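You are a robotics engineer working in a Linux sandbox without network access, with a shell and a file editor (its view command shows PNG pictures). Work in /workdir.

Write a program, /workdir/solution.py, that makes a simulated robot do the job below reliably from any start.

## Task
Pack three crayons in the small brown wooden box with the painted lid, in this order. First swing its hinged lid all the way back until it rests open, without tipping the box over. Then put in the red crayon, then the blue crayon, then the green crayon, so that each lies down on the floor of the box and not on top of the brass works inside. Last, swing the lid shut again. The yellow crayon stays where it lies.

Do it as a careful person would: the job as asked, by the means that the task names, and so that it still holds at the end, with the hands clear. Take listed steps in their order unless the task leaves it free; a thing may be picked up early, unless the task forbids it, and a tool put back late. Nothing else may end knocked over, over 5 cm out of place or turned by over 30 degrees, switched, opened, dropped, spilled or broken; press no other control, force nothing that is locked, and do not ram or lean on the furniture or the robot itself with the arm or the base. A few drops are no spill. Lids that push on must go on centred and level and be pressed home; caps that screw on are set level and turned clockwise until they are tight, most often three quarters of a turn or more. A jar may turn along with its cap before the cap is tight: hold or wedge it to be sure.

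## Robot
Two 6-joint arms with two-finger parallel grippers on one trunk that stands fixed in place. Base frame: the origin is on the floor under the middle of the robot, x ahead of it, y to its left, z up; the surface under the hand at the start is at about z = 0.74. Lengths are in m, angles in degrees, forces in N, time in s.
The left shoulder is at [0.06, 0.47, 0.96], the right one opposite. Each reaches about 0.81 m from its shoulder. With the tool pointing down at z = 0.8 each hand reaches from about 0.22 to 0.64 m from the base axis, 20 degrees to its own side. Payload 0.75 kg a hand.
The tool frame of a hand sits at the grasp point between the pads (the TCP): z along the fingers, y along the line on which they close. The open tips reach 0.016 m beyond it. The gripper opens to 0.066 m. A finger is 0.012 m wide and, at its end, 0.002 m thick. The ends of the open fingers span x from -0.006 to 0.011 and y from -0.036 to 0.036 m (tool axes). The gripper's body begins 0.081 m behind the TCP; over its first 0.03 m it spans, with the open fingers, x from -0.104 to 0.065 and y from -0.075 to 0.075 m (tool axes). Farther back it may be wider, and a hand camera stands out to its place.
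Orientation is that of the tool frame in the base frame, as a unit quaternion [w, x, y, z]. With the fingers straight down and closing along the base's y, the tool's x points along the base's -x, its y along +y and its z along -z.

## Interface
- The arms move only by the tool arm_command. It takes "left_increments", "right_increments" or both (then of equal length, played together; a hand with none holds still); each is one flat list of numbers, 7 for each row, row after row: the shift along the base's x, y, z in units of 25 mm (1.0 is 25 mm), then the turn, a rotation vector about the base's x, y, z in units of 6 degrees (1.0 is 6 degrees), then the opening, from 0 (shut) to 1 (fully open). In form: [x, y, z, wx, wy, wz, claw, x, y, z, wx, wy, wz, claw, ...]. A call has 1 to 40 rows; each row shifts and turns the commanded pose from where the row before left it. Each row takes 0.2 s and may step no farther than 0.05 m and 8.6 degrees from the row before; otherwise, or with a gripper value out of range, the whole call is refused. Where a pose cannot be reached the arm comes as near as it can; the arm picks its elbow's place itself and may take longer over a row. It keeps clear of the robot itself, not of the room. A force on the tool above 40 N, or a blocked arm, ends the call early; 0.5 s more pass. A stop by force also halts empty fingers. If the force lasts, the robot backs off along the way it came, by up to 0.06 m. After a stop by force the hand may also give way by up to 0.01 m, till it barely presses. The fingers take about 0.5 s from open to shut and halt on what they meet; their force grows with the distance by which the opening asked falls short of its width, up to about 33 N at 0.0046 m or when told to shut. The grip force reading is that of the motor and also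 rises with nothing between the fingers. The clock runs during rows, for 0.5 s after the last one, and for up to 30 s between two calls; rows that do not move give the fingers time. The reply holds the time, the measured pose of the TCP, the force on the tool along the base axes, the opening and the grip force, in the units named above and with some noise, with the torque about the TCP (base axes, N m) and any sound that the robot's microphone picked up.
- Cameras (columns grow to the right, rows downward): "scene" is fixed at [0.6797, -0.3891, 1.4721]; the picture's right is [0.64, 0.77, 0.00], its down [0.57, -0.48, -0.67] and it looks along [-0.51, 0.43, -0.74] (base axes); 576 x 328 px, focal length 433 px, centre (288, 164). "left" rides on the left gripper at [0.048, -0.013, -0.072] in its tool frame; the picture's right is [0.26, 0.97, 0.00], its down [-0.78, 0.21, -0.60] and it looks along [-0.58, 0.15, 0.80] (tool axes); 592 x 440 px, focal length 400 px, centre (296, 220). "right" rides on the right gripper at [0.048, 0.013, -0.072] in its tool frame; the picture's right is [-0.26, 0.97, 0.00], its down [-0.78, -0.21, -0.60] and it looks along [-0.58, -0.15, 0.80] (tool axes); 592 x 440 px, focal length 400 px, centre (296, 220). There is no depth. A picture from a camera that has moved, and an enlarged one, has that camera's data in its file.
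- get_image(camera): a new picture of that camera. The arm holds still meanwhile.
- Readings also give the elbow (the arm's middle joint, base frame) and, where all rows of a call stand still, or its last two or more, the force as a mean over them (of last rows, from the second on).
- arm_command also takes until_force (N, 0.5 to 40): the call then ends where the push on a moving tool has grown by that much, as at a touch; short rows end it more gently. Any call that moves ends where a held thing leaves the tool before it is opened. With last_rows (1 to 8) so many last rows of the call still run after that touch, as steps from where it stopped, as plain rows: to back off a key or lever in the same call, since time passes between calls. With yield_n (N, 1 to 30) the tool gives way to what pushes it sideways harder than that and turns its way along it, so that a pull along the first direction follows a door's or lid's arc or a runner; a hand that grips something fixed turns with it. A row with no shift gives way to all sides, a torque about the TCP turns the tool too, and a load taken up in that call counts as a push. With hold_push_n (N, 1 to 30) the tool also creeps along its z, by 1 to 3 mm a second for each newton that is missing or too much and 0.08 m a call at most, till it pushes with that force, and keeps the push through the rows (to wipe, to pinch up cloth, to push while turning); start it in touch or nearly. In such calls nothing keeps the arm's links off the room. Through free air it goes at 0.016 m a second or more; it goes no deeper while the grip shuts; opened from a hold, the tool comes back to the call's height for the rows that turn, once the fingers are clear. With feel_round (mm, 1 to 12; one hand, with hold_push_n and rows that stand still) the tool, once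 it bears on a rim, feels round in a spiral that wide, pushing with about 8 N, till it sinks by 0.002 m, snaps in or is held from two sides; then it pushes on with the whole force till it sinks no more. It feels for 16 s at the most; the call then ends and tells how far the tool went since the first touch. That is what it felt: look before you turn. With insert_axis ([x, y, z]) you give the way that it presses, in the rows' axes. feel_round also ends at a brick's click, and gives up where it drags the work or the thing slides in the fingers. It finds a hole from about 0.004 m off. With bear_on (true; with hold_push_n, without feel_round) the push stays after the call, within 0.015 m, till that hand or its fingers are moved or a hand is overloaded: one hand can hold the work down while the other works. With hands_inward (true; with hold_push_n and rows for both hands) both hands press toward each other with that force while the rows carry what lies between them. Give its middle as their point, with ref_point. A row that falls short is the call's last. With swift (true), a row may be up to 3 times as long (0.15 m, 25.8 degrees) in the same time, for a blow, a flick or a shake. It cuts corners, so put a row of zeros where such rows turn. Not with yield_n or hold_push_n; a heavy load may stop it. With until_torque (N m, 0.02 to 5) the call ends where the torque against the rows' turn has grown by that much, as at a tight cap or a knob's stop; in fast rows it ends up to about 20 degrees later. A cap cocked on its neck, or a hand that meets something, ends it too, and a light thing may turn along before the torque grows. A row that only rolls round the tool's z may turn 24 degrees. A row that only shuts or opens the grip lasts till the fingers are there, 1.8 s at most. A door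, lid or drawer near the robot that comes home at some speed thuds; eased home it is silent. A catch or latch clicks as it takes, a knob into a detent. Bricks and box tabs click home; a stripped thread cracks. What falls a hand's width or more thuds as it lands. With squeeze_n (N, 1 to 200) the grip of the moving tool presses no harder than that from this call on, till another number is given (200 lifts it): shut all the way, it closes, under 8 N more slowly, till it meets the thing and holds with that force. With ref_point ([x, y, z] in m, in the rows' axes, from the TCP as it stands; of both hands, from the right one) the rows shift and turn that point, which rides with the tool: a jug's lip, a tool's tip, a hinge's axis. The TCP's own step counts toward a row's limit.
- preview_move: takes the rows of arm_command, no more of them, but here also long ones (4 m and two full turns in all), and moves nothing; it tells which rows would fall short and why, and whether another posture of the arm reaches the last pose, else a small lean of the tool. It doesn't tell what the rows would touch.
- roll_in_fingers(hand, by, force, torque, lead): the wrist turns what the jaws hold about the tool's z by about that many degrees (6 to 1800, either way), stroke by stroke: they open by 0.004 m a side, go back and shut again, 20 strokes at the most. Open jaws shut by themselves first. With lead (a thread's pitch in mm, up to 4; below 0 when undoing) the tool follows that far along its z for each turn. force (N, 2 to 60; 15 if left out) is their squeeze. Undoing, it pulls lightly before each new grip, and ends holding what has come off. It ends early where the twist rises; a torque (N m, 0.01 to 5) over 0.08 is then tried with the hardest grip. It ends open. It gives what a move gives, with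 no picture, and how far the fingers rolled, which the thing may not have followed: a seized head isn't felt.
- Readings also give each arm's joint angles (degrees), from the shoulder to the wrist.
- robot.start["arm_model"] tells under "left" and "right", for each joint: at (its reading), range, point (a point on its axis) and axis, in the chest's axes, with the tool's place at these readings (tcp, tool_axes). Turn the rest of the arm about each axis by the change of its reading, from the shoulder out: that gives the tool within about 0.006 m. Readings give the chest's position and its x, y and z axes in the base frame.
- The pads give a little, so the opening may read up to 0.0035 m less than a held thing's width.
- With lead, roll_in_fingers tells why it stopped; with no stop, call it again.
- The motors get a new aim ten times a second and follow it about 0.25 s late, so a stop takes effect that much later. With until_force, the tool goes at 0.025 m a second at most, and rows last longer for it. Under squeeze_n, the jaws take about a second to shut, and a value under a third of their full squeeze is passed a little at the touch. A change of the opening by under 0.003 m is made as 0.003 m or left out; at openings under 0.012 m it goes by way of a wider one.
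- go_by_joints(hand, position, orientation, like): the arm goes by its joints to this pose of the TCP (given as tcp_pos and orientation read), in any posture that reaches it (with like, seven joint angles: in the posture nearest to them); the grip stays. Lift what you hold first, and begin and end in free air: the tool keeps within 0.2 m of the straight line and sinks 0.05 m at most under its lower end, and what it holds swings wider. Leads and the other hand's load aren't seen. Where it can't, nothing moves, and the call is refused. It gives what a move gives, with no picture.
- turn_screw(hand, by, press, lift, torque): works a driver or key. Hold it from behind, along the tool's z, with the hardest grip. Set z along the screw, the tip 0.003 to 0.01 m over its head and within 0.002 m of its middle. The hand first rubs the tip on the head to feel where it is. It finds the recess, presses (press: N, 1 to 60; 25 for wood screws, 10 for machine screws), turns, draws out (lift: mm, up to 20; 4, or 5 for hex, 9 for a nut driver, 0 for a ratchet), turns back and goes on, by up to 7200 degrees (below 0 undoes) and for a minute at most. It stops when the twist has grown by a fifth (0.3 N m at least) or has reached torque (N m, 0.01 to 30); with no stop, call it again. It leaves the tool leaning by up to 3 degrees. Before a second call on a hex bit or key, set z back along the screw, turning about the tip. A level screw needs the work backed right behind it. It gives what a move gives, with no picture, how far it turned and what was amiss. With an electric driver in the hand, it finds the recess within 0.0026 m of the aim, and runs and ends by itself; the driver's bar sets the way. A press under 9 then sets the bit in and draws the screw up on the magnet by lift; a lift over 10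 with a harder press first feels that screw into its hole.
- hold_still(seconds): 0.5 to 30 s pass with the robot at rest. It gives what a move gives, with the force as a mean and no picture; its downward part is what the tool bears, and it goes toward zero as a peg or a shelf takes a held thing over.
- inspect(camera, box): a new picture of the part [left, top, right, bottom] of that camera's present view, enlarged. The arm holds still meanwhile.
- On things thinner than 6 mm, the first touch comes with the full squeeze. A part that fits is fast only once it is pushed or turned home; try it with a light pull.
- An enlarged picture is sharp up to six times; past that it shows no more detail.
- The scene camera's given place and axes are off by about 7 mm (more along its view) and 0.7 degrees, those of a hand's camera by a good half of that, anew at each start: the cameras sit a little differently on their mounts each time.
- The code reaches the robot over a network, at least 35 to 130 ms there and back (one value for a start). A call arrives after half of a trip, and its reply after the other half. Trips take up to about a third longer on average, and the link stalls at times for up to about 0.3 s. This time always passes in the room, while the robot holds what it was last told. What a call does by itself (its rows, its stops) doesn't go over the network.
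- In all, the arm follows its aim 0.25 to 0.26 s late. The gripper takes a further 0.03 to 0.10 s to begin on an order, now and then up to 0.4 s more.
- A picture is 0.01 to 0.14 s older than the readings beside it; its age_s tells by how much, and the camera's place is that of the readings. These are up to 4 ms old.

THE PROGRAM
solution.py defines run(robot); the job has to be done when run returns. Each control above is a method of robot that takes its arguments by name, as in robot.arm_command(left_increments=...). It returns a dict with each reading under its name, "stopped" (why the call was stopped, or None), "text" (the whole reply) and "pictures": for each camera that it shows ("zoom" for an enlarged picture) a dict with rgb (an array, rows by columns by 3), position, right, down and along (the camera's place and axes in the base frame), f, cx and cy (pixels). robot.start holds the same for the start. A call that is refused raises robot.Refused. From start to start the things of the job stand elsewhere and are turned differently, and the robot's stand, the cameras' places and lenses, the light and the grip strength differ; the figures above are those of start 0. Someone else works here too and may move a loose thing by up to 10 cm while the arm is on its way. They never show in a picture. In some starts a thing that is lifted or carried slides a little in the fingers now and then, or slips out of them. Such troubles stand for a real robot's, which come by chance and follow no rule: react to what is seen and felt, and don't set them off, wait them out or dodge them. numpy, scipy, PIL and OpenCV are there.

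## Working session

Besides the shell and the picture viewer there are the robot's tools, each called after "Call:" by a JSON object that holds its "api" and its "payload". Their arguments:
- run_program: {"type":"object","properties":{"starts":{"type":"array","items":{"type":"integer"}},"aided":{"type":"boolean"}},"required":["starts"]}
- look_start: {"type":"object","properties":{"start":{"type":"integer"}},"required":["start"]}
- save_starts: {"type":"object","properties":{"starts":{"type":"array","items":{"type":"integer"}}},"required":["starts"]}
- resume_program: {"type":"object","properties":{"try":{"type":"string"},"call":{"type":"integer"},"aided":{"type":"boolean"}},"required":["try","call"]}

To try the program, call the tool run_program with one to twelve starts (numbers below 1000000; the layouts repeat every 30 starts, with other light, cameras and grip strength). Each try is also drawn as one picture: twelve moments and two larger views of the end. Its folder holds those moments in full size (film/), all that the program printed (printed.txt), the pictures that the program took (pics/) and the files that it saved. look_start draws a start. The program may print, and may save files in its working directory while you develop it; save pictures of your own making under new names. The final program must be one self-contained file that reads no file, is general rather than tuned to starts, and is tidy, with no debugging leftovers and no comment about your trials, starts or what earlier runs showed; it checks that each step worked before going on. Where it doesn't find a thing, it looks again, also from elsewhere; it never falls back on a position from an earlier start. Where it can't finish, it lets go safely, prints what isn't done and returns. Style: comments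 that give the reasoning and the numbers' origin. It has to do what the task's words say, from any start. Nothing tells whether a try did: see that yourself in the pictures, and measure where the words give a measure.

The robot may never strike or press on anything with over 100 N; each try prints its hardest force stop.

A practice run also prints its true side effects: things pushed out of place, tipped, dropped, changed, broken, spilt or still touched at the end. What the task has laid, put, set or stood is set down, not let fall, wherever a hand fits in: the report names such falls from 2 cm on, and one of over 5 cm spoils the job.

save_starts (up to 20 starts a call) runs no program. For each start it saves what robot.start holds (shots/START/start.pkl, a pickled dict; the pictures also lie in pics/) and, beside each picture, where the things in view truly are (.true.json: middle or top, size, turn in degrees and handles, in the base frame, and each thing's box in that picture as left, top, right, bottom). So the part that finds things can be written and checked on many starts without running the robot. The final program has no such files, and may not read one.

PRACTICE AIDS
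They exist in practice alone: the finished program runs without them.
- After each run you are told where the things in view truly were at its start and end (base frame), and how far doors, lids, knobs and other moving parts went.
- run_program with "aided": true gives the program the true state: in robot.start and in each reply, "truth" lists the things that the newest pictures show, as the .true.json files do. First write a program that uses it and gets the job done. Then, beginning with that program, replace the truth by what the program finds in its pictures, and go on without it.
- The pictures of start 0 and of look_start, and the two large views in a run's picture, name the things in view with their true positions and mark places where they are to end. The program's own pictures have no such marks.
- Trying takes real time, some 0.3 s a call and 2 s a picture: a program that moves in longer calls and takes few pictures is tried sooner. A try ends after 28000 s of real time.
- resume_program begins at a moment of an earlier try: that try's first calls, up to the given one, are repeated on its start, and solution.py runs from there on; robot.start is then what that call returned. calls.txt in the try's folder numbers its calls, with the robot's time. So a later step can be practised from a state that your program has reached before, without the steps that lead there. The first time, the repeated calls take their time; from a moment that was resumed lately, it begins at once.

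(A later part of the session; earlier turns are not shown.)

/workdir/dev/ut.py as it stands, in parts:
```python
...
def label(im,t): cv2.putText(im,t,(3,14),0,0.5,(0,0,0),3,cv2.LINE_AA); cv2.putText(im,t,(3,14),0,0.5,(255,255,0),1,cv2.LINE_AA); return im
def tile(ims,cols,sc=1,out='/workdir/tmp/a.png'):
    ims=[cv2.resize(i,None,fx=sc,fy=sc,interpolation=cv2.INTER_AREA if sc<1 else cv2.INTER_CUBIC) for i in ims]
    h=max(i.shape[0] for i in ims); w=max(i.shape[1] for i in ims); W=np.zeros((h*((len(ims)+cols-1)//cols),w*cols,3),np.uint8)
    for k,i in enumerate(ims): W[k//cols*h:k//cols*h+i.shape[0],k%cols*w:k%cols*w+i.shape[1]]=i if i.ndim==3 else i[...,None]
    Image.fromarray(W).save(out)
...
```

View /workdir/tmp/a.png

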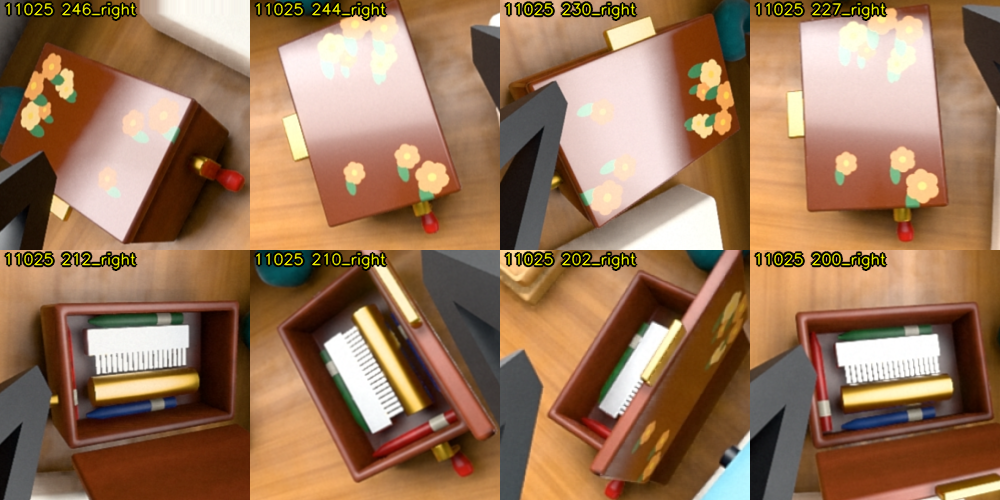

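```bash
cd /workdir; grep -n "^def \|^class \|^    def " src/p5_plan.py src/p6_arm.py src/p7_job.py
```

```text
src/p5_plan.py:25:def danger(spare, scale):
src/p5_plan.py:31:def distance_to_box(points):
src/p5_plan.py:42:def distance_to_crayon(pose, points):
src/p5_plan.py:46:class Room:
src/p5_plan.py:49:    def __init__(self, box, lid_angles, machine, crayons, spots=()):
src/p5_plan.py:53:    def risk(self, hand, tools, opening, lid_angle=None, wary=0.0, held=None, low=False, on_tab=False):
src/p5_plan.py:77:    def _contact_risk(self, fingers, body, radii, angles, on_tab, wary, low):
src/p5_plan.py:105:def plan(cost, low, high, count=1500, rounds=50, size=48):
src/p5_plan.py:121:def backed_off(tool, by):
src/p5_plan.py:125:def plan_route(room, hand, start, goal, opening, held=None):
src/p5_plan.py:132:    def route(p):
src/p5_plan.py:137:    def risk(p):
src/p5_plan.py:152:def plan_view(room, hand, lens, points, q, distance=0.22, seen=None, unlike=()):
src/p5_plan.py:160:    def tools(p):
src/p5_plan.py:165:    def cost(p):
src/p5_plan.py:179:def blend(p, start, end, angles):
src/p5_plan.py:186:def leaning(p):
src/p5_plan.py:196:def plan_pinch(room, hand, start, end):
src/p5_plan.py:200:    def tools(p, at):
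src/p5_plan.py:205:    def cost(p):
src/p5_plan.py:233:def plan_push(room, hand, start, end):
src/p5_plan.py:239:    def sunk(local, rim):
src/p5_plan.py:245:    def on_lid(p, at):
src/p5_plan.py:250:    def tools(p, at, gap):
src/p5_plan.py:254:    def spread(p):
src/p5_plan.py:258:    def cost(p):
src/p5_plan.py:295:def either_way(p):
src/p5_plan.py:299:def held_crayon(hold):
src/p5_plan.py:307:def gripping(crayon, held, roll):
src/p5_plan.py:312:def way_in(slot, entry):
src/p5_plan.py:333:def entry_cost(room, hand, slot, held, entry):
src/p5_plan.py:347:def grasp_cost(room, hand, crayon, hold, roll):
src/p5_plan.py:356:def plan_packing(room, hand, slot, crayon=None):
src/p5_plan.py:359:    def cost(p):
src/p5_plan.py:370:def plan_entry(room, hand, slot, held):
src/p5_plan.py:381:def plan_finger(room, hand, slot, way=PRESS_WAY, span=PRESS_SPAN):
src/p5_plan.py:388:    def tip(p):
src/p5_plan.py:392:    def tools(p, points):
src/p5_plan.py:396:    def cost(p):
src/p5_plan.py:410:def plan_relay(room, giver, crayon, taker, hold, views):
src/p5_plan.py:417:    def laid(p):
src/p5_plan.py:420:    def cost(p):
src/p6_arm.py:7:class Setback(Exception):
src/p6_arm.py:19:class Arm:
src/p6_arm.py:20:    def __init__(self, robot, hand, belief):
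src/p6_arm.py:28:    def read(self, reply):
src/p6_arm.py:34:    def tool(self):
src/p6_arm.py:37:    def aim_for(self, q):
src/p6_arm.py:48:    def rows_to(self, aim):
src/p6_arm.py:54:    def synchronise(self):
src/p6_arm.py:66:    def send(self, rows, **options):
src/p6_arm.py:79:    def follow(self, path, pace, touching=False, retries=2):
src/p6_arm.py:109:    def move(self, tools, pace=GENTLE, touching=False):
src/p6_arm.py:113:    def settle(self, tool, tolerance=1.2 * MM):
src/p6_arm.py:126:    def bear_down(self, tool, point, forces):
src/p6_arm.py:133:    def grip(self, opening, **options):
src/p7_job.py:13:def nearer_first(point):
src/p7_job.py:17:def raised(hand, tool, by):
src/p7_job.py:27:class Workplace:
src/p7_job.py:30:    def __init__(self, robot):
src/p7_job.py:49:    def room(self, without=None):
src/p7_job.py:55:    def postures(self):
src/p7_job.py:58:    def develop(self, picture, camera, postures=None):
src/p7_job.py:74:    def place_cameras(self, views):
src/p7_job.py:78:    def picture(self, camera):
src/p7_job.py:81:    def close_up(self, middle, radius):
src/p7_job.py:89:    def park(self, hands=HANDS):
src/p7_job.py:95:    def route(self, hand, tool):
src/p7_job.py:106:    def travel(self, hand, tool, opening=None):
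src/p7_job.py:117:    def look_at(self, hand, points, distance, seen=None, unlike=()):
src/p7_job.py:126:    def views_of_table(self):
src/p7_job.py:136:    def get_ready(self):
src/p7_job.py:159:    def notice(self, views, colour, least=0.45):
src/p7_job.py:171:    def box_points(self):
src/p7_job.py:175:    def expect_lid(self, start, end):
src/p7_job.py:180:    def locate_box(self, views):
src/p7_job.py:204:    def track_box(self, views, nudge=1.0, search=True):
src/p7_job.py:243:    def survey_box(self, hand, nudge=1.0):
src/p7_job.py:263:    def calibrate(self, hand):
src/p7_job.py:267:    def doubt(self, cameras):
src/p7_job.py:278:    def shown_in_box(self, view):
src/p7_job.py:283:    def share_shown(self, places):
src/p7_job.py:288:    def crayon(self):
src/p7_job.py:291:    def measure_on_table(self, colour, hand=None):
src/p7_job.py:310:    def measure_in_box(self, colour, hand, slot=None):
src/p7_job.py:340:    def locate_crayon(self, colour):
src/p7_job.py:361:class Job(Workplace):
src/p7_job.py:362:    def __init__(self, robot):
src/p7_job.py:371:    def back_out(self):
src/p7_job.py:386:    def plan_lid(self, goal):
src/p7_job.py:399:    def make_sure_of_lid(self):
src/p7_job.py:403:    def swing_lid(self, goal):
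src/p7_job.py:418:    def approach_box(self, hand, tool, opening=None):
src/p7_job.py:429:    def pinch_lid(self, hand, tools, start, end):
src/p7_job.py:447:    def push_lid(self, hand, tools, start, end):
src/p7_job.py:462:    def free_slots(self):
src/p7_job.py:466:    def is_packed(self, colour):
src/p7_job.py:473:    def slot_beside(self):
src/p7_job.py:483:    def pack(self, colour):
src/p7_job.py:509:    def fetch(self, colour):
src/p7_job.py:537:    def relay(self, colour, room, crayon, taker, hold, worth):
src/p7_job.py:550:    def take(self, colour, hand, hold, roll):
src/p7_job.py:580:    def check_hold(self, hand):
src/p7_job.py:591:    def let_go(self, arm, opening):
src/p7_job.py:595:    def lay_down(self, pose):
src/p7_job.py:608:    def put_in(self, hand, slot):
src/p7_job.py:642:    def bring_finger(self, slot, way, span):
src/p7_job.py:665:    def sweep_to_wall(self, slot, offset):
src/p7_job.py:679:    def press_home(self, slot):
src/p7_job.py:707:    def persist(self, attempt, *arguments):
src/p7_job.py:723:    def withdraw(self):
src/p7_job.py:729:    def do(self):
src/p7_job.py:740:def run(robot):
```

```bash
cd /workdir; sed -n 1,292p src/p5_plan.py
```

```text
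# ---------------------------------------------------------------------------
# Planning. Every limit adds a risk of exp(-room to spare / scale), so a sum of
# risks under about 1 keeps all of them; matters of taste are added to that sum.
# ---------------------------------------------------------------------------

# From shoulder to wrist, with the elbow bent by 24 degrees. In a straighter arm
# the joints' friction alone reads as the 40 N at which the robot stops.
LONGEST_REACH = 0.5925
JOINT_LOW = np.array([-120, -60, 0, -130, 14, -166]) * DEG
JOINT_HIGH = np.array([120, 68, 165, 130, 123, 166]) * DEG
CLUTTER_Z, TALL_CLUTTER_Z = TABLE_Z + 0.06, TABLE_Z + 0.25   # wool and trays; the lantern
FLOOR = block((-80, 80), (-55, 55), (0, 20))
CRANK = block((80, 118), (0, 35), (5, 55))
SWEPT_BY_BOX = block((-80, 118), (-68, 90), (0, 190))
FINGER_POINTS = np.vstack([FINGER_END + part * (FINGER_WAIST - FINGER_END)
                           for part in (0, 0.1, 0.2, 0.33, 0.47, 0.63, 0.8, 1)] + [FINGER_ROOT])
PAD_MIDDLE, PAD_HALF, PAD_END = 3.1 * MM, 4.9 * MM, 16 * MM
TAB_OPENING, CRAYON_OPENING, RELEASE_OPENING = 0.060, 0.022, 0.015
STAND_OFF, PUSH_GAP = 0.035, 0.018
TOO_COSTLY = 8.0   # a limit is passed by twice its scale


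def danger(spare, scale):
    """exp(-spare / scale), continued as a straight line once the limit is well passed."""
    x = -np.asarray(spare) / scale
    return np.exp(np.minimum(x, 2)) * (1 + np.maximum(x - 2, 0))


def distance_to_box(points):
    """Distance from the walls, floor, works and crank (box frame). To the touch the barrel
    has domed ends, which the pictures do not show."""
    wall = np.stack([np.abs(distance_to(grown(HOLLOW, 4 * MM)[:, :2], points[..., :2])) - 4 * MM,
                     points[..., 2] - BODY[1, 2]], axis=-1)
    return np.minimum.reduce([
        length(np.maximum(wall, 0)) + 3 * np.minimum(wall.max(-1), 0),   # thin, but no way leads through it
        distance_to(BARREL_AXIS + np.outer([-1, 1], BARREL_HALF * EX), points) - BARREL_RADIUS,
        *(distance_to(part, points) for part in (FLOOR, WORKS, CRANK))])


def distance_to_crayon(pose, points):
    return distance_to(block((-42, 40), (0, 0), (0, 0)), carry(inverse(pose), points)) - CRAYON_RADIUS


class Room:
    """What an arm must keep clear of: the box, the sewing machine, crayons, and clutter."""

    def __init__(self, box, lid_angles, machine, crayons, spots=()):
        self.box, self.lid_angles, self.machine, self.crayons = box, lid_angles, machine, list(crayons)
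        self.spots = np.array([origin(pose)[:2] for pose in [box, *self.crayons, *spots]])

    def risk(self, hand, tools, opening, lid_angle=None, wary=0.0, held=None, low=False, on_tab=False):
        """The risk of each tool pose. With on_tab the fingers may touch the tab, with low
        they may go down to the table; wary widens all margins; held is a crayon in the tool."""
        shape = tools.shape[:-2]
        tools = tools.reshape(-1, 4, 4)
        q, wrist = joints(hand, tools), carry(tools, -WRIST_TO_TCP * EZ)
        total = (danger(LONGEST_REACH - length(wrist - SHOULDER[hand]), 4 * MM)
                 + danger(np.minimum(q - JOINT_LOW, JOINT_HIGH - q).min(1), 4 * DEG))
        near = total < 20
        total[~near] += 200
        if near.any():
            wary, *angles = (np.broadcast_to(value, shape).ravel()[near] for value in
                             (wary, *(self.lid_angles if lid_angle is None else [lid_angle])))
            spheres = gripper_spheres(hand)
            forearm = np.linspace(wrist[near], elbow(hand, q[near]), 7, axis=1)[:, 1:-1]
            body = np.concatenate([carry(tools[near], spheres[:, :3]), forearm], axis=1)
            fingers = np.vstack(both_fingers(FINGER_POINTS, opening))
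            if held is not None:
                fingers = np.vstack([fingers, carry(held, along_crayon([-48, 0, 20, 48]) + CRAYON_RADIUS * EZ)])
            total[near] += np.minimum(200, self._contact_risk(
                carry(tools[near], fingers), body, np.append(spheres[:, 3], [0.04] * 5),
                angles, on_tab, wary, low))
        return total.reshape(shape)

    def _contact_risk(self, fingers, body, radii, angles, on_tab, wary, low):
        def gaps(frame, distance):
            return (distance(carry(frame, fingers)).min(1) - wary,
                    (distance(carry(frame, body)) - radii).min(1) - wary)

        def from_cuboids(*cuboids):
            return lambda points: np.minimum.reduce([distance_to(c, points) for c in cuboids])

        to_box = inverse(self.box)
        finger_gap, body_gap = gaps(to_box, distance_to_box)
        risk = danger(finger_gap + MM, 2 * MM) + danger(body_gap - 3 * MM, 4 * MM)
        lid = from_cuboids(LID) if on_tab else from_cuboids(LID, TAB)
        finger_gap, body_gap = np.min([gaps(inverse(lid_pose(each)) @ to_box, lid) for each in angles], axis=0)
        risk += danger(finger_gap + MM, 1.2 * MM if on_tab else 2 * MM) + danger(body_gap - 3 * MM, 4 * MM)
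        risk += danger(np.minimum(*gaps(np.eye(4), from_cuboids(DECK))) - 8 * MM, 5 * MM)
        if self.machine is not None:
            machine = from_cuboids(MACHINE_FRAME, MACHINE_LEVER, MACHINE_BED - 15 * MM * EZ, SILL, WALL)
            risk += danger(np.minimum(*gaps(inverse(self.machine), machine)) - 12 * MM, 8 * MM)
        lowest = fingers[..., 2].min(1) - wary
        for pose in self.crayons if lowest.min() < CLUTTER_Z else ():
            risk += danger(distance_to_crayon(pose, fingers).min(1) - wary, 2 * MM)
        risk += danger(lowest - (TABLE_Z - 10 * MM if low else TABLE_Z + 15 * MM), 2 * MM)
        # Away from the things of the job nothing was surveyed, so the hand stays high there.
        away = length(body[:, :-5, None, :2] - self.spots).min(-1)
        ceiling = np.clip(CLUTTER_Z + away - 0.22, CLUTTER_Z, TALL_CLUTTER_Z)
        return risk + danger((body[:, :-5, 2] - radii[:-5] - ceiling).min(1) - wary, 5 * MM)


def plan(cost, low, high, count=1500, rounds=50, size=48):
    """The least cost within these bounds and its parameters, by differential evolution."""
    rng = np.random.default_rng(count)
    crowd = scatter(low, high, count)
    values = cost(crowd)
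    for _ in range(rounds):
        order = np.argsort(values)[:size]
        crowd, values = crowd[order], values[order]
        good, a, b = (crowd[rng.integers(among, size=size)] for among in (size // 5, size, size))
        young = crowd + rng.uniform(0.4, 0.9, (size, 1)) * (good - crowd + a - b)
        young = np.clip(np.where(rng.random(crowd.shape) < 0.85, young, crowd), low, high)
        tried = cost(young)
        crowd, values = np.where((tried < values)[:, None], young, crowd), np.minimum(tried, values)
    return values.min(), crowd[values.argmin()]


def backed_off(tool, by):
    return tool @ shift(-np.multiply.outer(by, EZ))


def plan_route(room, hand, start, goal, opening, held=None):
    """Joint angles along a safe way between two postures, and its risk."""
    steps = np.linspace(0, 1, 21)
    # The straight way in joint space, bent by two humps whose sizes are searched for.
    humps = np.stack([np.interp(steps, [0, 0.25, 0.75, 1], peak) for peak in ([0, 1, 0, 0], [0, 0, 1, 0])], 1)
    ends = origin(forward(hand, [start, goal]))

    def route(p):
        bends = np.zeros((len(p), 2, 6))
        bends[..., [0, 1, 2, 4]] = p.reshape(-1, 2, 4)
        return start + np.outer(steps, goal - start) + humps @ bends

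    def risk(p):
        tools = forward(hand, route(p))
        wary = np.minimum(0.25 * length(origin(tools)[..., None, :] - ends).min(-1), 0.025)
        risks = room.risk(hand, tools, opening, wary=wary, held=held)
        # Near its ends a way cannot be safer than they are; but that does not excuse a hopeless goal.
        excused = np.maximum(risks[:, :1] * (1 - steps) ** 3, np.minimum(risks[:, -1:], 2 * TOO_COSTLY) * steps ** 3)
        return np.maximum(risks - excused, 0).max(1)

    bends = np.zeros(8)
    if risk(bends[None])[0] > 0.3:
        most = np.array([20, 35, 35, 30] * 2) * DEG
        _, bends = plan(lambda p: risk(p) + 0.3 * length(p), -most, most, 100, 12, 20)
    return risk(bends[None])[0], route(bends[None])[0]


def plan_view(room, hand, lens, points, q, distance=0.22, seen=None, unlike=()):
    """A tool pose whose camera sees these points past its open fingers.

    lens is a view whose pose is the camera's mount; seen(eyes) gives the share of the
    points that shows from there; unlike lists camera places to keep away from.
    """
    middle = points.mean(0)

    def tools(p):
        turned = turn(p[:, :3] * [1, 1, 0]) @ turn(EZ, p[:, 2]) @ DOWN
        aim = origin(lens.pose) + lens.rays(p[:, 3:5] * lens.size) * p[:, 5:]
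        return shift(middle) @ turned @ shift(-aim)

    def cost(p):
        poses = tools(p)
        eyes = origin(poses @ lens.pose)
        missed = 1 - lens.shows(lens.project(carry(inverse(poses), points)), 25).mean(1)
        return (room.risk(hand, poses, FULL_OPENING, wary=15 * MM) + 4 * missed
                + (4 * (1 - seen(eyes)) if seen else 0) + 2 * np.log(p[:, 5] / distance) ** 2
                + sum(2.5 * danger(length(unit(eyes - middle) - unit(eye - middle)), 0.25) for eye in unlike[-2:])
                + 2 * (1 - unit(eyes - middle)[:, 2]) + 0.06 * length(joints(hand, poses) - q))

    value, best = plan(cost, [-0.9, -0.9, -4, 0.35, 0.15, 0.7 * distance],
                       [0.9, 0.9, 4, 0.65, 0.6, 1.6 * distance], 2000, 25)
    return value, tools(best[None])[0]


def blend(p, start, end, angles):
    """Parameters at these lid angles, from those at the start (first half) and at the end."""
    part = np.clip((np.asarray(angles) - start) / (end - start), 0, 1)[..., None]
    at_start, at_end = np.split(p, 2, axis=-1)
    return at_start * (1 - part) + at_end * part


def leaning(p):
    """The tool's attitude for a lean about x, a lean about y and a twist, from straight down."""
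    return turn(EX, p[..., 0]) @ turn(EY, p[..., 1]) @ turn(EZ, p[..., 2]) @ DOWN


# The spot on each side of the tab that the pads should cover: near its free end,
# so that the fingertips clear the lid while the tab swivels between them.
TAB_SIDES = np.array([(-20, -64, 76.5), (20, -64, 76.5)]) * MM


def plan_pinch(room, hand, start, end):
    """How to raise the lid by its tab: the cost, and the tool in the box frame for lid angles."""
    angles = np.linspace(start, end, 4)

    def tools(p, at):
        p = blend(p, start, end, at)
        return (shift(carry(lid_pose(at), TAB_SIDES.mean(0))) @ leaning(p)
                @ shift(-p[..., 3:4] * EX - p[..., 4:5] * EZ))

    def cost(p):
        local = tools(p[:, None], angles)
        sides = carry(inverse(local) @ lid_pose(angles), TAB_SIDES)
        depth = PAD_END - sides[..., 2]
        on_pad = np.minimum(depth, PAD_HALF + 0.25 * depth - np.abs(sides[..., 0] - PAD_MIDDLE))
        askew = length((sides[..., 0, :] - sides[..., 1, :])[..., ::2]) / (20 * MM)
        poses = room.box @ local
        ends = np.concatenate([poses[:, ::3], backed_off(poses[:, ::3], STAND_OFF)], axis=1)
        return ((room.risk(hand, poses, 0.042, angles, on_tab=True)
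                 + danger(on_pad.min(-1) - MM, 1.5 * MM)).max(1)
                + 0.5 * room.risk(hand, ends, TAB_OPENING, np.tile(angles[::3], 2), on_tab=True).max(1)
                + 0.5 * danger(depth[:, 0].min(1) - 4 * MM, 3 * MM)   # a stretched arm rises by as much as it grips
                + (askew ** 2 + 20 * local[..., 1, 1] ** 2).mean(1)   # a skew grip would turn the box
                + 0.03 * (p[:, 0] ** 2 + p[:, 5] ** 2))

    options = []
    for twist in (-90 * DEG, 90 * DEG):
        low = [-75 * DEG, -35 * DEG, twist - 20 * DEG, 0, -3 * MM]
        high = [75 * DEG, 35 * DEG, twist + 20 * DEG, 6 * MM, 13 * MM]
        options.append(plan(cost, low * 2, high * 2))
    value, best = min(options, key=first)
    note('   pinch',hand,value,(best*([1/DEG]*3+[1000]*2+[1/DEG]*3+[1000]*2)).round()) #DEV
    return value, lambda at: tools(best, at)


SHUT_FINGERS = np.vstack(both_fingers(np.linspace(FINGER_END, FINGER_WAIST, 21)[:14].reshape(-1, 3), 0))


def plan_push(room, hand, start, end):
    """How to push the lid round with shut fingers: the cost, and the tool in the box frame
    for lid angles and a gap between fingers and lid."""
    angles = np.linspace(start, end, 5)
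    face, side = (LID[1, 2], 1) if end < start else (LID[0, 2], -1)

    def sunk(local, rim):
        """How deep the fingers reach through the lid's face, not counting so wide a rim."""
        points = carry(local, SHUT_FINGERS)
        over = (np.abs(points[..., :2]) < LID[1, :2] - rim).all(-1)
        return np.where(over, side * (face - points[..., 2]), -0.05).max(-1)

    def on_lid(p, at):
        p = blend(p, start, end, at)
        return (shift(p[..., 3:4] * EX + p[..., 4:5] * EY + face * EZ) @ turn(EX, at) @ leaning(p)
                @ shift(-PAD_MIDDLE * EX - PAD_END * EZ))

    def tools(p, at, gap):
        local = on_lid(p, at)
        return lid_pose(at) @ shift(np.multiply.outer(side * (sunk(local, MM) + gap), EZ)) @ local

    def spread(p):
        """The twist and the place along the hinge at the end count from those at the start."""
        return p + np.hstack([0 * p[:, :5], p[:, :5] * [0, 0, 1, 1, 0]])

    def cost(p):
        each = spread(p)[:, None]
        local = on_lid(each, angles)
        # Where a finger's flank meets the lid's edge, it must not slope so that it rides over it.
        slope = (sunk(local, MM) - sunk(local, 11 * MM)) / (10 * MM)
        clear = room.box @ tools(each, angles[::4], PUSH_GAP)
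        ends = np.concatenate([clear, backed_off(clear, STAND_OFF)], axis=1)
        return ((room.risk(hand, room.box @ tools(each, angles, 6 * MM), 0, angles) + 0.5 * slope ** 4).max(1)
                + 0.5 * room.risk(hand, ends, 0, np.tile(angles[::4], 2), wary=3 * MM).max(1)
                + 0.05 * ((p[:, [0, 1, 5, 6, 7]] ** 2).sum(1) + (p[:, 3] / 0.05) ** 2)
                + 0.1 * ((p[:, 9] - p[:, 4]) / 0.02) ** 2 + 0.3 * ramp(np.abs(each[:, 0, 8]), 0.06, 0.08))

    high = np.array([75 * DEG, 70 * DEG, 4, 66 * MM, -25 * MM, 75 * DEG, 70 * DEG, 1, 5 * MM, -25 * MM])
    low = np.where(high < 0, -48 * MM, -high)
    value, best = plan(cost, low, high)
    note('   push',hand,value,(best*([1/DEG]*3+[1000]*2+[1/DEG]*3+[1000]*2)).round()) #DEV
    return value, lambda at, gap=0.0: tools(spread(best[None])[0], at, gap)


# The four strips of floor around the works: where a crayon lies in each, against the wall, and
# the way in from that wall. Each takes one crayon. The front one is 13 mm wide and the rear
# one 16 mm. At the ends the barrel leaves a pinch of 9 mm, with room again under it.
SLOTS = {"front": (np.array([0, -42, 25]) * MM, EY), "rear": (np.array([0, 42, 25]) * MM, -EY),
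         "crank end": (np.array([67, 0, 25]) * MM, -EX), "far end": (np.array([-67, 0, 25]) * MM, EX)}
ENDS = ("crank end", "far end")

# The fingers fit into none of them, so the crayon goes in aslant till its point rests on the
# floor, and only then is let go. The point's way there: back, in from the wall, and up. Just
# over the comb it brushes the wall, which guides it more exactly than the arm could.
WAY_IN = np.array([(20, 12, 75), (10, 5, 32), (7, -1.5, 21), (3, -0.5, 7), (0, 0, 0.5)]) * MM

# A hold: which way round, the crayon's pitch between the pads, and where along it they sit.
HOLD_LOW, HOLD_HIGH = [-1, -42 * DEG, -35 * MM], [1, 42 * DEG, -8 * MM]
# An entry: which way along the strip, the slope, the roll about the crayon, how far the point goes.
ENTRY_LOW, ENTRY_HIGH = [-1, 24 * DEG, -40 * DEG, 37 * MM], [1, 50 * DEG, 40 * DEG, 54 * MM]
```

```bash
cd /workdir; cat src/p6_arm.py; sed -n 165,266p src/p7_job.py; sed -n 358,461p src/p7_job.py; sed -n 700,745p src/p7_job.py
```

```text
# ---------------------------------------------------------------------------
# Moving an arm whose joints are soft and sticky
# ---------------------------------------------------------------------------

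class Setback(Exception):
    """A step went otherwise than planned; it is worth looking again and starting it anew."""


# Travel of the tool in one row of 0.2 s; a degree of turn counts as 4.3 mm.
BRISK, GENTLE, CREEPING = 30 * MM, 8 * MM, 3 * MM
# With the elbow straighter than this, friction reads as over 30 N on the tool. It then
# turns slowly, and a stop by force does not yet mean that the arm has met something.
STRETCHED = ELBOW_KINK + 34 * DEG
STIFFNESS = np.array([130, 220, 1000, 70, 1000, 35])   # N m per radian, from force and lag readings


class Arm:
    def __init__(self, robot, hand, belief):
        self.robot, self.hand, self.belief = robot, hand, belief
        self.opening = FULL_OPENING
        self.way = np.zeros(6, int)      # the direction in which each joint last turned
        self.trim = np.zeros(6)          # the lead that each joint still lacked in recent moves
        self.read(robot.start)
        self.aim, self.aim_known = forward(hand, self.q), False   # the commanded pose

    def read(self, reply):
        w, x, y, z = reply[self.hand + "_orientation"]
        pose = shift(reply[self.hand + "_tcp_pos"]) @ turn(Rotation.from_quat([x, y, z, w]).as_rotvec())
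        self.q, self.width = joints(self.hand, pose), reply[self.hand + "_grip_width"]
        self.belief.arm_moved(self.hand, self.q)

    def tool(self):
        return self.belief.tool(self.hand, self.q)

    def aim_for(self, q):
        """The command that leaves the joints at q: it must lead them by their sag under gravity
        and, in the direction they turn, by their friction (degrees, from command minus reading)."""
        upper, fore = np.sin(q[1] + ELBOW_KINK), np.sin(q[1] + q[2])
        sag = np.array([0, 1.35 * upper + 0.55 * fore, 0.4 * fore, 0, 0, 0])
        friction = np.array([0.14, 0.48 + 0.5 * abs(sag[1]), 0.4, 0.15, 0.22, 0.1])
        q = q + (friction * self.way - sag) * DEG + self.trim
        q[2] = max(q[2], ELBOW_KINK + 9 * DEG)   # a straighter arm counts as out of reach
        q[5] = np.clip(q[5], -174 * DEG, 174 * DEG)
        return forward(self.hand, q)

    def rows_to(self, aim):
        step, twist = origin(aim) - origin(self.aim), rotation_vector(aim @ inverse(self.aim))
        count = 1 + int(max(length(step) / 0.048, length(twist) / (8.4 * DEG)))
        self.aim = aim
        return [[*step / count / 0.025, *twist / count / (6 * DEG), self.opening / FULL_OPENING]] * count

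    def synchronise(self):
        """Rows count from the commanded pose, which no reading tells; a move by joints sets it."""
        self.way[:] = 0
        self.aim = self.aim_for(self.q)
        x, y, z, w = Rotation.from_matrix(self.aim[:3, :3]).as_quat().tolist()
        try:
            self.read(self.robot.go_by_joints(hand=self.hand, position=origin(self.aim).tolist(),
                                              orientation=[w, x, y, z]))
            self.aim_known = True
        except self.robot.Refused:
            self.aim = forward(self.hand, self.q)

    def send(self, rows, **options):
        for start in range(0, len(rows), 40):
            increments = np.ravel(rows[start:start + 40]).tolist()
            try:
                reply = self.robot.arm_command(**{self.hand + "_increments": increments}, **options)
                self.read(reply)
                trouble = reply["stopped"] or "out of reach" in reply["text"] and "a pose was out of reach"
            except self.robot.Refused as why:
                trouble = f"a move was refused: {why}"
            if trouble:
                self.aim, self.aim_known = forward(self.hand, self.q), False   # it is now about where the arm stands
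                raise Setback(trouble)

    def follow(self, path, pace, touching=False, retries=2):
        """Go through these joint readings and come to rest."""
        path = np.vstack([self.q, path])
        turns = np.abs(np.diff(path, axis=0))
        turns[:, 2] *= 1 + 2.5 * ramp(path[1:, 2], STRETCHED, STRETCHED - 6 * DEG)
        travel = np.maximum(length(np.diff(origin(forward(self.hand, path)), axis=0)), 4.3 * MM / DEG * turns.max(1))
        passed = np.append(0, np.cumsum(travel + 1e-9))
        stops = np.linspace(0, passed[-1], 2 + int(passed[-1] / pace))
        postures = np.stack([np.interp(stops, passed, column) for column in path.T], axis=1)
        rows, run = [], np.zeros(6)
        for before, q in zip(postures, postures[1:]):
            way = np.where(np.abs(q - before) > 0.005 * DEG, np.sign(q - before), 0).astype(int)
            run = np.where(way == self.way, run, 0) + np.abs(q - before)
            self.way = way
            rows += self.rows_to(self.aim_for(q))
        try:
            self.send(rows + 2 * self.rows_to(self.aim))
        except Setback as why:
            if self.q[2] > STRETCHED or "force" not in str(why) or not retries:
                raise
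            note('retry', self.q / DEG) #DEV
            self.synchronise()
            reached = length(postures[:-1] - self.q).argmin()
            # Against friction every try gains ground; against an obstacle it does not.
            stuck = length(path[-1] - self.q) > length(path[-1] - path[0]) - 0.7 * DEG
            return self.follow(postures[reached + 1:], min(pace, max(0.6 * pace, CREEPING)), touching, retries - stuck)
        if not touching:
            lack = np.clip(path[-1] - self.q, -0.6 * DEG, 0.6 * DEG)
            self.trim += 0.3 * lack * (run > 0.15 * DEG)

    def move(self, tools, pace=GENTLE, touching=False):
        """Take the tool through these true poses."""
        self.follow(self.belief.readings(self.hand, np.asarray(tools)), pace, touching)

    def settle(self, tool, tolerance=1.2 * MM):
        """Mend what a move left over. The shoulder is too sticky for such small steps, so the
        other joints make them, which costs a fraction of a degree in the tool's attitude."""
        for _ in range(3):
            miss = origin(tool) - origin(self.tool())
            if length(miss) < tolerance * (1 + (self.q[2] < STRETCHED + 3 * DEG)):   # stretched, it overshoots
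                return
            if length(miss) > 5 * MM:
                self.move(tool, CREEPING)
                continue
            slope = np.diag([1, 0, 1, 1, 1, 0]) @ tcp_slope(self.hand, self.q)
            self.follow(self.q + slope @ np.linalg.solve(slope.T @ slope + 1e-3 * np.eye(3), miss), CREEPING)

    def bear_down(self, tool, point, forces):
        """Keep this true pose, with a point of the tool pushing down; one force vector for each row."""
        q = self.belief.readings(self.hand, tool)
        give = tcp_slope(self.hand, q, point).T / STIFFNESS
        self.way[:] = [0, 1, 0, 0, 0, 0]
        self.send([row for force in forces for row in self.rows_to(self.aim_for(q + force @ give))])

    def grip(self, opening, **options):
        """Set the fingers, with the arm's command eased so that it pushes on nothing."""
        self.way[:] = 0
        rows = self.rows_to(self.aim_for(self.q))
        self.opening = opening
        self.send(rows + 3 * self.rows_to(self.aim), **options)
            self.loose[colour] = crayon_pose(place)
            self.spots.append(self.loose[colour])
        return score * (score > least)

    # -- the box ------------------------------------------------------------

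    def box_points(self):
        lid = carry(lid_pose(self.belief.lid()), corners(LID))
        return carry(self.belief.box(), np.vstack([lattice(BODY, (3, 2, 2)), lid]))

    def expect_lid(self, start, end):
        """Note that the lid may now be at any angle between these, and most likely is at the second."""
        self.lid_range = list(np.linspace(start, end, 2 + int(abs(end - start) / (14 * DEG))))
        self.belief.reset("lid", end, [5 * DEG])

    def locate_box(self, views):
        """Search these views, and then new ones, for the box."""
        def fit(searched):
            place, score, angle = max(((*find_box(searched, angle), angle) for angle in
                                       self.lid_range[::4] or [self.belief.lid()]), key=lambda found: found[1])
            trial = self.belief.copy()
            trial.reset("box", place, BOX_GUESS)
            if self.lid_range:
                trial.reset("lid", angle, [8 * DEG])
            # A hand's chance glimpse of the box may fit falsely, so nothing is learnt from it.
            shares = [(trial if view.camera == "scene" else trial.copy()).see_box(view, 0.63)
                      for view in reversed(views)]
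            note('locate box', score, shares, place) #DEV
            return sum(shares) * (score > 0.3), trial

        views = list(views)
        for view in itertools.chain([None] if views else [], self.views_of_table()):
            views += [view] if view else []
            # Glare in one view can mislead a search of all, so the newest one also has its own say.
            merit, best = max(map(fit, [views, views[-1:]][:len(views)]), key=first)
            if merit:
                return self.belief.adopt(best)
        raise Setback("the box is nowhere to be seen")

    def track_box(self, views, nudge=1.0, search=True):
        """Follow the box in new views: it may have been nudged by some mm or, with search, been moved
        far by someone. Tells whether all of them showed it."""
        def fit(angle, place=None):
            trial, merit = self.belief.copy(), 0.0
            trial.loosen("box", nudge * np.array([MM, MM, 0.6 * DEG]))
            trial.loosen("lid", [0.3 * nudge * DEG])
            if self.lid_range:
                trial.reset("lid", angle, [5 * DEG])
            if place is not None:
                trial.reset("box", place, BOX_GUESS)
            for view in views:
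                if view.camera in HANDS:
                    trial.arm_moved(view.camera, view.q)
                share = trial.see_box(view)
                if not share or abs(trial.lid() - LID_OPEN / 2) > LID_OPEN / 2 + 4 * DEG:
                    return 0.0, self.belief, place
                view.pose = trial.camera(view)
                merit += (share + 0.25 * metal_score(view, trial.box(), trial.lid())) / len(views)
            return merit, trial, place

        angles = self.lid_range or [self.belief.lid()]
        merit, best, place = max(map(fit, angles), key=first)
        for angle in {*angles[::4], angles[-1]} if search and merit < 0.85 else ():
            self.place_cameras(views)
            found, score = find_box(views, angle, self.belief.get("box"))
            far = fit(angle, found) if score > 0.3 else [0]
            note('  far', score, far[0], merit) #DEV
            if far[0] > max(merit + 0.12, 0.65):
                merit, best, place = far
        if merit > 0.4:
            for angle in best.lid() + np.array([-6, 6]) * DEG if self.lid_range else ():
                merit, best, place = max((merit, best, place), fit(angle, place), key=first)
            self.belief.adopt(best)
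            self.lid_range = []
        self.place_cameras(views)
        note('track', views[0].camera, len(views), merit, box=self) #DEV
        return merit > 0.4

    def survey_box(self, hand, nudge=1.0):
        """Measure box and lid from two sides with the hand that is going to work on them."""
        views = []
        for count in range(1, 7):
            comb = self.share_shown(corners(COMB) + 4 * MM * EZ)
            views.append(self.look_at(hand, self.box_points(), 0.27, comb, views))
            if count > 1 and self.track_box(views[-2:], nudge):
                self.surveyor = hand
                self.calibrated.add(hand)
                if self.machine is not None and len(self.surveys) < 7:
                    self.surveys += views[-2:]
                    self.place_cameras(self.surveys)
                    self.machine = refine_machine(self.surveys, self.machine)
                    note('machine', machine=self) #DEV
                return
            if count in (2, 4):
                self.doubt([hand])
                self.locate_box([])
        raise Setback("the box cannot be made out")

    def calibrate(self, hand):
        if hand not in self.calibrated:
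            self.survey_box(hand, 0.3)

FLUSH = 1.7 * MM        # a crayon that seems farther than this from the wall has rolled onto an edge


class Job(Workplace):
    def __init__(self, robot):
        super().__init__(robot)
        self.carried = None       # the colour of the crayon taken last,
        self.taken_from = None    # where it lay, rolled as the fingers rolled it,
        self.first_held = None    # how it sat in the fingers then,
        self.entries = 0          # and how often it has been brought to the box since
        self.unfit = set()        # the colours of crayons that had better not go to an end
        self.flush = FLUSH        # how near to the wall a crayon must seem to be pressed home

    def back_out(self):
        """After a setback, take the working hand straight back from whatever it touches."""
        for hand in self.out:
            arm = self.arms[hand]
            if self.held is not None and arm.width < CRAYON_RADIUS:
                self.held = None
                self.unfit.add(self.carried)   # tumbled by a quarter turn, it is half a millimetre wider
            with contextlib.suppress(Setback):
                if self.held is None and arm.opening < arm.width - 4 * MM:
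                    arm.grip(min(arm.width + 0.012, FULL_OPENING))
                if origin(arm.tool())[2] < TABLE_Z + 0.21:
                    arm.move(raised(hand, backed_off(arm.tool(), STAND_OFF), 0))

    # -- the lid ------------------------------------------------------------

    def plan_lid(self, goal):
        """The next part of the lid's way: cost, hand, tool poses, whether by the tab, and the end angle."""
        angle, room = self.belief.lid(), self.room()
        pinch = goal > angle and angle < LID_AJAR - 15 * DEG
        planner, options = plan_pinch if pinch else plan_push, []
        for extra, end in enumerate([LID_AJAR] if pinch else [goal, (angle + goal) / 2]):
            for hand in sorted(nearer_first(origin(room.box)), key=lambda hand: hand != self.surveyor):
                cost, tools = planner(room, hand, angle, end)
                options.append((cost + 0.5 * extra + 0.3 * (hand != self.surveyor), hand, tools, pinch, end))
                if cost < 0.5:
                    return options[-1]
        return min(options, key=first)

    def make_sure_of_lid(self):
        if self.lid_range:
            self.survey_box(self.surveyor or nearer_first(origin(self.belief.box()))[0], 5.0)

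    def swing_lid(self, goal):
        """Tell whether the lid is at the goal; if not, take it a part of the way."""
        self.make_sure_of_lid()
        if self.belief.lid() > LID_OPEN - 2 * DEG if goal else self.belief.lid() < 1.2 * DEG:
            return True
        cost, hand, tools, pinch, end = self.plan_lid(goal)
        note('plan lid', pinch, hand, cost, self.belief.lid() / DEG, end / DEG) #DEV
        if hand != self.surveyor:
            self.survey_box(hand)
        elif cost > TOO_COSTLY:
            raise Setback("no hand can get at the lid")
        else:
            (self.pinch_lid if pinch else self.push_lid)(hand, tools, self.belief.lid(), end)
        return False

    def approach_box(self, hand, tool, opening=None):
        """Go to a pose given in the box frame, making sure on the way that the box is still there."""
        box = self.belief.box()
        clear = max(TABLE_Z + 0.24 - origin(box @ tool)[2], 0.03)
        for goal in (raised(hand, box @ tool, clear), box @ tool):
            self.travel(hand, goal, opening)
            self.track_box([self.close_up(carry(box, 0.08 * EZ), 0.17)], 0.3)
            if displacement(BODY, box, self.belief.box()) > 0.012:
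                self.surveyor = None
                raise Setback("the box has been moved")

    def pinch_lid(self, hand, tools, start, end):
        """Pinch the tab from its sides, where it can swivel between the pads, and follow its arc."""
        arm = self.arms[hand]
        self.approach_box(hand, backed_off(tools(start), STAND_OFF), TAB_OPENING)
        self.track_box([self.picture(hand)], 0.3, search=False)
        path = self.belief.box() @ tools(np.linspace(start, end, 12))
        self.expect_lid(start, end)
        arm.move(backed_off(path[0], [0.026, 0.016]))
        arm.move(path[0], CREEPING)
        arm.settle(path[0])
        arm.grip(0, squeeze_n=12)
        note('tab width', arm.width, miss=(arm, path[0])) #DEV
        if not 0.03 < arm.width < 0.046:
            raise Setback("the fingers missed the tab")
        arm.move(path[1:], 5 * MM, touching=True)
        arm.grip(TAB_OPENING)
        arm.move(backed_off(arm.tool(), STAND_OFF))

    def push_lid(self, hand, tools, start, end):
        """Push the lid round with shut fingers; at either stop ease it home with 4 mm to spare."""
        arm = self.arms[hand]
        self.approach_box(hand, backed_off(tools(start, PUSH_GAP), STAND_OFF), 0)
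        box = self.belief.box()
        path = box @ tools(np.linspace(start, end, 12))
        self.expect_lid(start, end)
        arm.move(box @ tools(start, PUSH_GAP))
        arm.move(path[:-1], 6 * MM, touching=True)
        arm.move(box @ tools(end, -4 * MM), 2 * MM, touching=True)
        note('pushed', miss=(arm, box @ tools(end, -4 * MM))) #DEV
        arm.move(backed_off(box @ tools(end, PUSH_GAP), [0, STAND_OFF]))

    # -- the crayons --------------------------------------------------------

            if inset > 2.5 * MM or forces[0] and before - height < 0.25 * MM:
                break
        self.flush = -np.inf   # if it still hangs, it has to be set straight first
        arm.move(tools(PRESS_WAY[0]))

    # -- all of it ----------------------------------------------------------

    def persist(self, attempt, *arguments):
        """Repeat an attempt until it reports that its step is done."""
        setbacks = 0
        for _ in range(18):
            try:
                if attempt(*arguments):
                    return True
            except (Setback, self.robot.Refused, np.linalg.LinAlgError) as why:
                print("Setback:", why)
                self.back_out()
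                setbacks += 1
                if setbacks >= 3 and self.held is None:
                    self.doubt([*HANDS, "scene"])
                    setbacks = 0
        return False

    def withdraw(self):
        if self.held is not None:
            self.lay_down(self.taken_from)
        self.park()
        return True

    def do(self):
        """Do the steps in their order; gives those that are left undone."""
        steps = [("find the box", self.get_ready), ("open the lid", self.swing_lid, LID_OPEN),
                 *((f"pack the {colour} crayon", self.pack, colour) for colour in COLOURS[:3]),
                 ("shut the lid", self.swing_lid, 0.0)]
        while steps and self.persist(*steps[0][1:]):
            print("Done:", steps.pop(0)[0])
        self.persist(self.withdraw)
        return [step[0] for step in steps]


def run(robot):
    undone = Job(robot).do()
    if undone:
        print("Not done:", ", ".join(undone))
```

```bash
cd /workdir/dev; ls ../runs/051_start11027/pics/*.png | xargs -n1 basename | head -45 | tr '\n' ' '; cat pics.py; cat stub.py; ls
```

```text
000_left.png 000_right.png 000_scene.png 009_scene.png 010_left.png 011_right.png 015_right.png 018_right.png 023_zoom.png 025_zoom.png 026_right.png 049_right.png 052_right.png 056_zoom.png 059_zoom.png 068_right.png 070_right.png 073_right.png 079_right.png 086_zoom.png 088_zoom.png 089_right.png 091_right.png 098_right.png 101_right.png 105_zoom.png 107_zoom.png 132_right.png 134_right.png 136_right.png 141_left.png 143_left.png 145_left.png 148_scene.png 151_left.png 164_left.png 168_right.png 170_right.png 172_right.png 175_right.png 183_zoom.png 185_zoom.png 186_right.png 188_right.png 195_right.png """pics.py run cols scale idx... : tile logged pictures"""
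from ut import *
import glob
d=glob.glob(f'/workdir/runs/{sys.argv[1]}')[0]; L=pickle.load(open(d+'/log.pkl','rb')); ims=[]
for a in sys.argv[4:]:
    lo,hi=(a.split('-')*2)[:2]
    for i in range(int(lo),min(int(hi)+1,len(L))):
        for c,p in (L[i][2].get('pictures') or {}).items(): ims.append(label(np.array(p['rgb'],np.uint8).copy(),f'{i} {c}'))
tile(ims,int(sys.argv[2]),float(sys.argv[3]))
import sys; sys.path.insert(0,'/workdir/dev')
from harness import run
__pycache__
ba0.py
build.sh
e1.py
ed.py
exp.py
exp009.py
fin.py
final.sh
fing0.py
harness.py
inject.py
lib0.py
mj.py
mk_ib.py
mk_inbox.py
mk_lid.py
mont.py
n.sh
ov0.py
pics.py
redo.py
replay.py
sm.sh
sol.py
stub.py
t0.py
t1.py
t_a.py
t_all.py
t_chain.py
t_cmd.py
t_col.py
t_col2.py
t_crash.py
t_err.py
t_find.py
t_fr.py
t_fr2.py
t_fr3.py
t_fr4.py
t_fr5.py
t_front.py
t_grip.py
t_hold.py
t_hold2.py
t_hold3.py
t_ib.py
t_ib2.py
t_inbox.py
t_k.py
t_lay.py
t_lead.py
t_lead2.py
t_lid.py
t_lid2.py
t_log.py
t_m.py
t_m1.py
t_m2.py
t_m3.py
t_m4.py
t_mach.py
t_mask.py
t_moved.py
t_pack.py
t_path.py
t_pf.py
t_pinch.py
t_plan.py
t_press.py
t_pt.py
t_rad.py
t_ready.py
t_reg0.py
t_rel.py
t_rel2.py
t_route.py
t_shape.py
t_thr.py
t_touch.py
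t_x.py
t_z.py
tile.py
tl.py
ut.py
z.shxargs: basename: terminated by signal 13
```

```bash
cd /workdir/dev; cat > t_x.py <<'E'
from ut import *
d='/workdir/runs/051_start11027/pics/'
ims=[label(cv2.resize(np.array(Image.open(d+n+'.png').convert('RGB')),(330,240),interpolation=cv2.INTER_AREA),n) for n in '023_zoom 025_zoom 026_right 056_zoom 059_zoom 049_right 086_zoom 105_zoom 183_zoom'.split()]
tile(ims,3)
E
OMP_NUM_THREADS=1 python t_x.py; cat harness.py | head -90; cat t_log.py; ls -d ../runs/*| awk -F'start' '{ if (($2%30)==17 || ($2%30)==23) print $0}'
```

```text
"""Dev wrapper: logs every call, compares beliefs with the truth in aided runs."""
import sys; sys.path.insert(0,'/workdir/dev')
import sol, pickle, time, traceback, builtins
from sol import *
SOURCE=open(sol.__file__).read()
class Rec:
    def __init__(s,robot):
        s.r=robot; s.start=robot.start; s.Refused=robot.Refused; s.log=[('start',{},dict(robot.start))]; s.truth=robot.start.get('truth'); s.f=open('notes.txt','w',buffering=1); s.aided=bool(s.truth)
    def __getattr__(s,n):
        def call(**k):
            o=getattr(s.r,n)(**k); s.log.append((n,k,o))
            if o.get('truth') and o.get('pictures'): s.truth=o['truth']
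            return o
        return call
def fmt(a):
    if isinstance(a,(float,np.floating)): return f'{a:.3g}'
    if isinstance(a,(list,tuple,np.ndarray)): return '['+' '.join(fmt(x) for x in a)+']'
    return str(a)
def tbox(T):
    b=[t for t in T or () if t['name']=='music box']
    return (shift([*b[0]['centre'][:2],0.74])@turn(EZ,b[0]['yaw']*DEG),b[0]['tilt']) if b else (None,None)
def cmp_crayon(R,job,P):
    B,_=tbox(R.truth); C=[t for t in R.truth or () if t['name']=='wax crayon']; p=crayon_place(P)
    o=f" inbox {fmt((crayon_place(inverse(job.belief.box())@P)/[MM,MM,MM,DEG,DEG]).round(1))}"
    if not C: return o
    t=min(C,key=lambda t:length(t['centre']-origin(P)))
    o+=f" err {fmt(((origin(P)-t['centre'])/MM).round(1))} yaw {(p[3]/DEG-t['yaw']-90+180)%360-180:.0f} dip {p[4]/DEG:.0f}/{t['tilt']}"
    if B is not None and length(origin(B)-t['centre'])<.2: o+=f" true inbox {fmt((carry(inverse(B),t['centre'])/MM).round())} z {fmt((np.array(t['foot_top_z'])-.74)/MM)}"
    return o
def make_note(R):
    def note(*a,box=None,crayon=None,miss=None,held=None,peek=None,machine=None):
        o=f'{len(R.log)-1:3d} '+' '.join(fmt(x) for x in a)
        if peek and R.aided: R.get_image(camera=held[1].hand); R.get_image(camera='scene'); box=peek
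        if box:
            B,tilt=tbox(R.truth); L=[t['now'] for t in R.truth or () if t['name']=='music box lid']
            o+=f" box {fmt((box.belief.get('box')/[MM,MM,DEG]).round())} lid {box.belief.lid()/DEG:.1f}"
            if B is not None: D=inverse(B)@box.belief.box(); o+=f" /{fmt(L)} err {fmt((origin(D)[:2]/MM).round(1))} {rotation_vector(D)[2]/DEG:.1f}"+(f' TILT {tilt}' if tilt else '')
        if machine and machine.machine is not None:
            o+=fmt([*origin(machine.machine)[:2],rotation_vector(machine.machine)[2]/DEG])
            M=[t for t in R.start.get('truth') or () if t['name']=='sewing machine']
            if M: o+=f" true {M[0]['centre']} {M[0]['yaw']+90}"
        if crayon: o+=cmp_crayon(R,crayon,crayon.crayon())
        if held: o+=cmp_crayon(R,held[0],held[1].tool()@held[0].held)
        if miss:
            F=[e[2][miss[0].hand+'_contact_force'] for e in R.log if miss[0].hand+'_contact_force' in e[2]][-1]
            o+=f" miss {fmt(((origin(miss[0].tool())-origin(miss[1]))/MM).round(1))} {length(rotation_vector(inverse(miss[1])@miss[0].tool()))/DEG:.1f} F {fmt(F)}"
        print(o,file=R.f)
    return note
STATES={}
def snap(job,name):
    R=job.robot; keep={id(R):R}
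    for k in ('overviews','lenses','surveys'): keep[id(getattr(job,k))]=getattr(job,k)
    d=copy.deepcopy(job.__dict__,keep); d['robot']=None
    for a in d['arms'].values(): a.robot=None
    STATES.setdefault(len(R.log)-1,d); sol.note('snap',name)
def wrap(name):
    f=getattr(sol.Job,name)
    def g(job,*a,**k): snap(job,name); return f(job,*a,**k)
    setattr(sol.Job,name,g)
for n in ('pack','put_in','swing_lid'): wrap(n)
def restore(R,run,call):
    job=sol.Job.__new__(sol.Job); job.__dict__.update(pickle.load(open(f'/workdir/runs/{run}/states.pkl','rb'))[call]); job.robot=R; job.__dict__.setdefault('surveys',[None]*9)
    for a in job.arms.values(): a.robot=R
    R.log=[('skip',{},{})]*call+R.log; R.aided=True
    return job
def run(robot,resume=None,body=None):
    R=Rec(robot); sol.note=make_note(R); t=time.process_time(); open('sol_used.txt','w').write(SOURCE)
    def pr(*a):
        sol.note('##',*a)
        if a[0]!='Done:': builtins.print(*[str(x)[:110] for x in a])
    sol.print=pr
    try:
        if resume: body(restore(R,*resume))
        else: sol.run(R)
    except Exception: traceback.print_exc(); traceback.print_exc(file=R.f)
    finally:
        pickle.dump(R.log,open('log.pkl','wb')); pickle.dump(STATES,open('states.pkl','wb')); print('calls',len(R.log),'cpu',round(time.process_time()-t))
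import sys,pickle
from sol import *
L=pickle.load(open(f'/workdir/runs/{sys.argv[1]}/log.pkl','rb'))
a,b=int(sys.argv[2]),int(sys.argv[3]); hand=sys.argv[4]
np.set_printoptions(precision=1,suppress=True,linewidth=200)
for i in range(a,min(b+1,len(L))):
    n,k,o=L[i]
    if hand+'_tcp_pos' not in o: print(i,n); continue
    w,x,y,z=o[hand+'_orientation']; P=shift(o[hand+'_tcp_pos'])@turn(Rotation.from_quat([x,y,z,w]).as_rotvec())
    inc=k.get(hand+'_increments')
    t=o['text']; j=t.find('reach')
    print(i,n,len(inc)//7 if inc else '',f"t{o['time']:.0f}",np.array(o[hand+'_tcp_pos'])*1000,joints(hand,P)/DEG,np.array(o[hand+'_contact_force']),o[hand+'_grip_width'],o['stopped'] or '', t[max(0,j-150):j+250].replace('\n','|') if j>=0 and len(sys.argv)>5 else '')
../runs/014_start17
../runs/027_start17
../runs/027_start23
../runs/028_start23
../runs/029_start23
../runs/030_start23
../runs/031_start23
../runs/032_start17
../runs/032_start23
../runs/039_start3437
../runs/040_start5243
../runs/043_start9833
../runs/045_start10307
../runs/046_start10553
../runs/051_start11027
```

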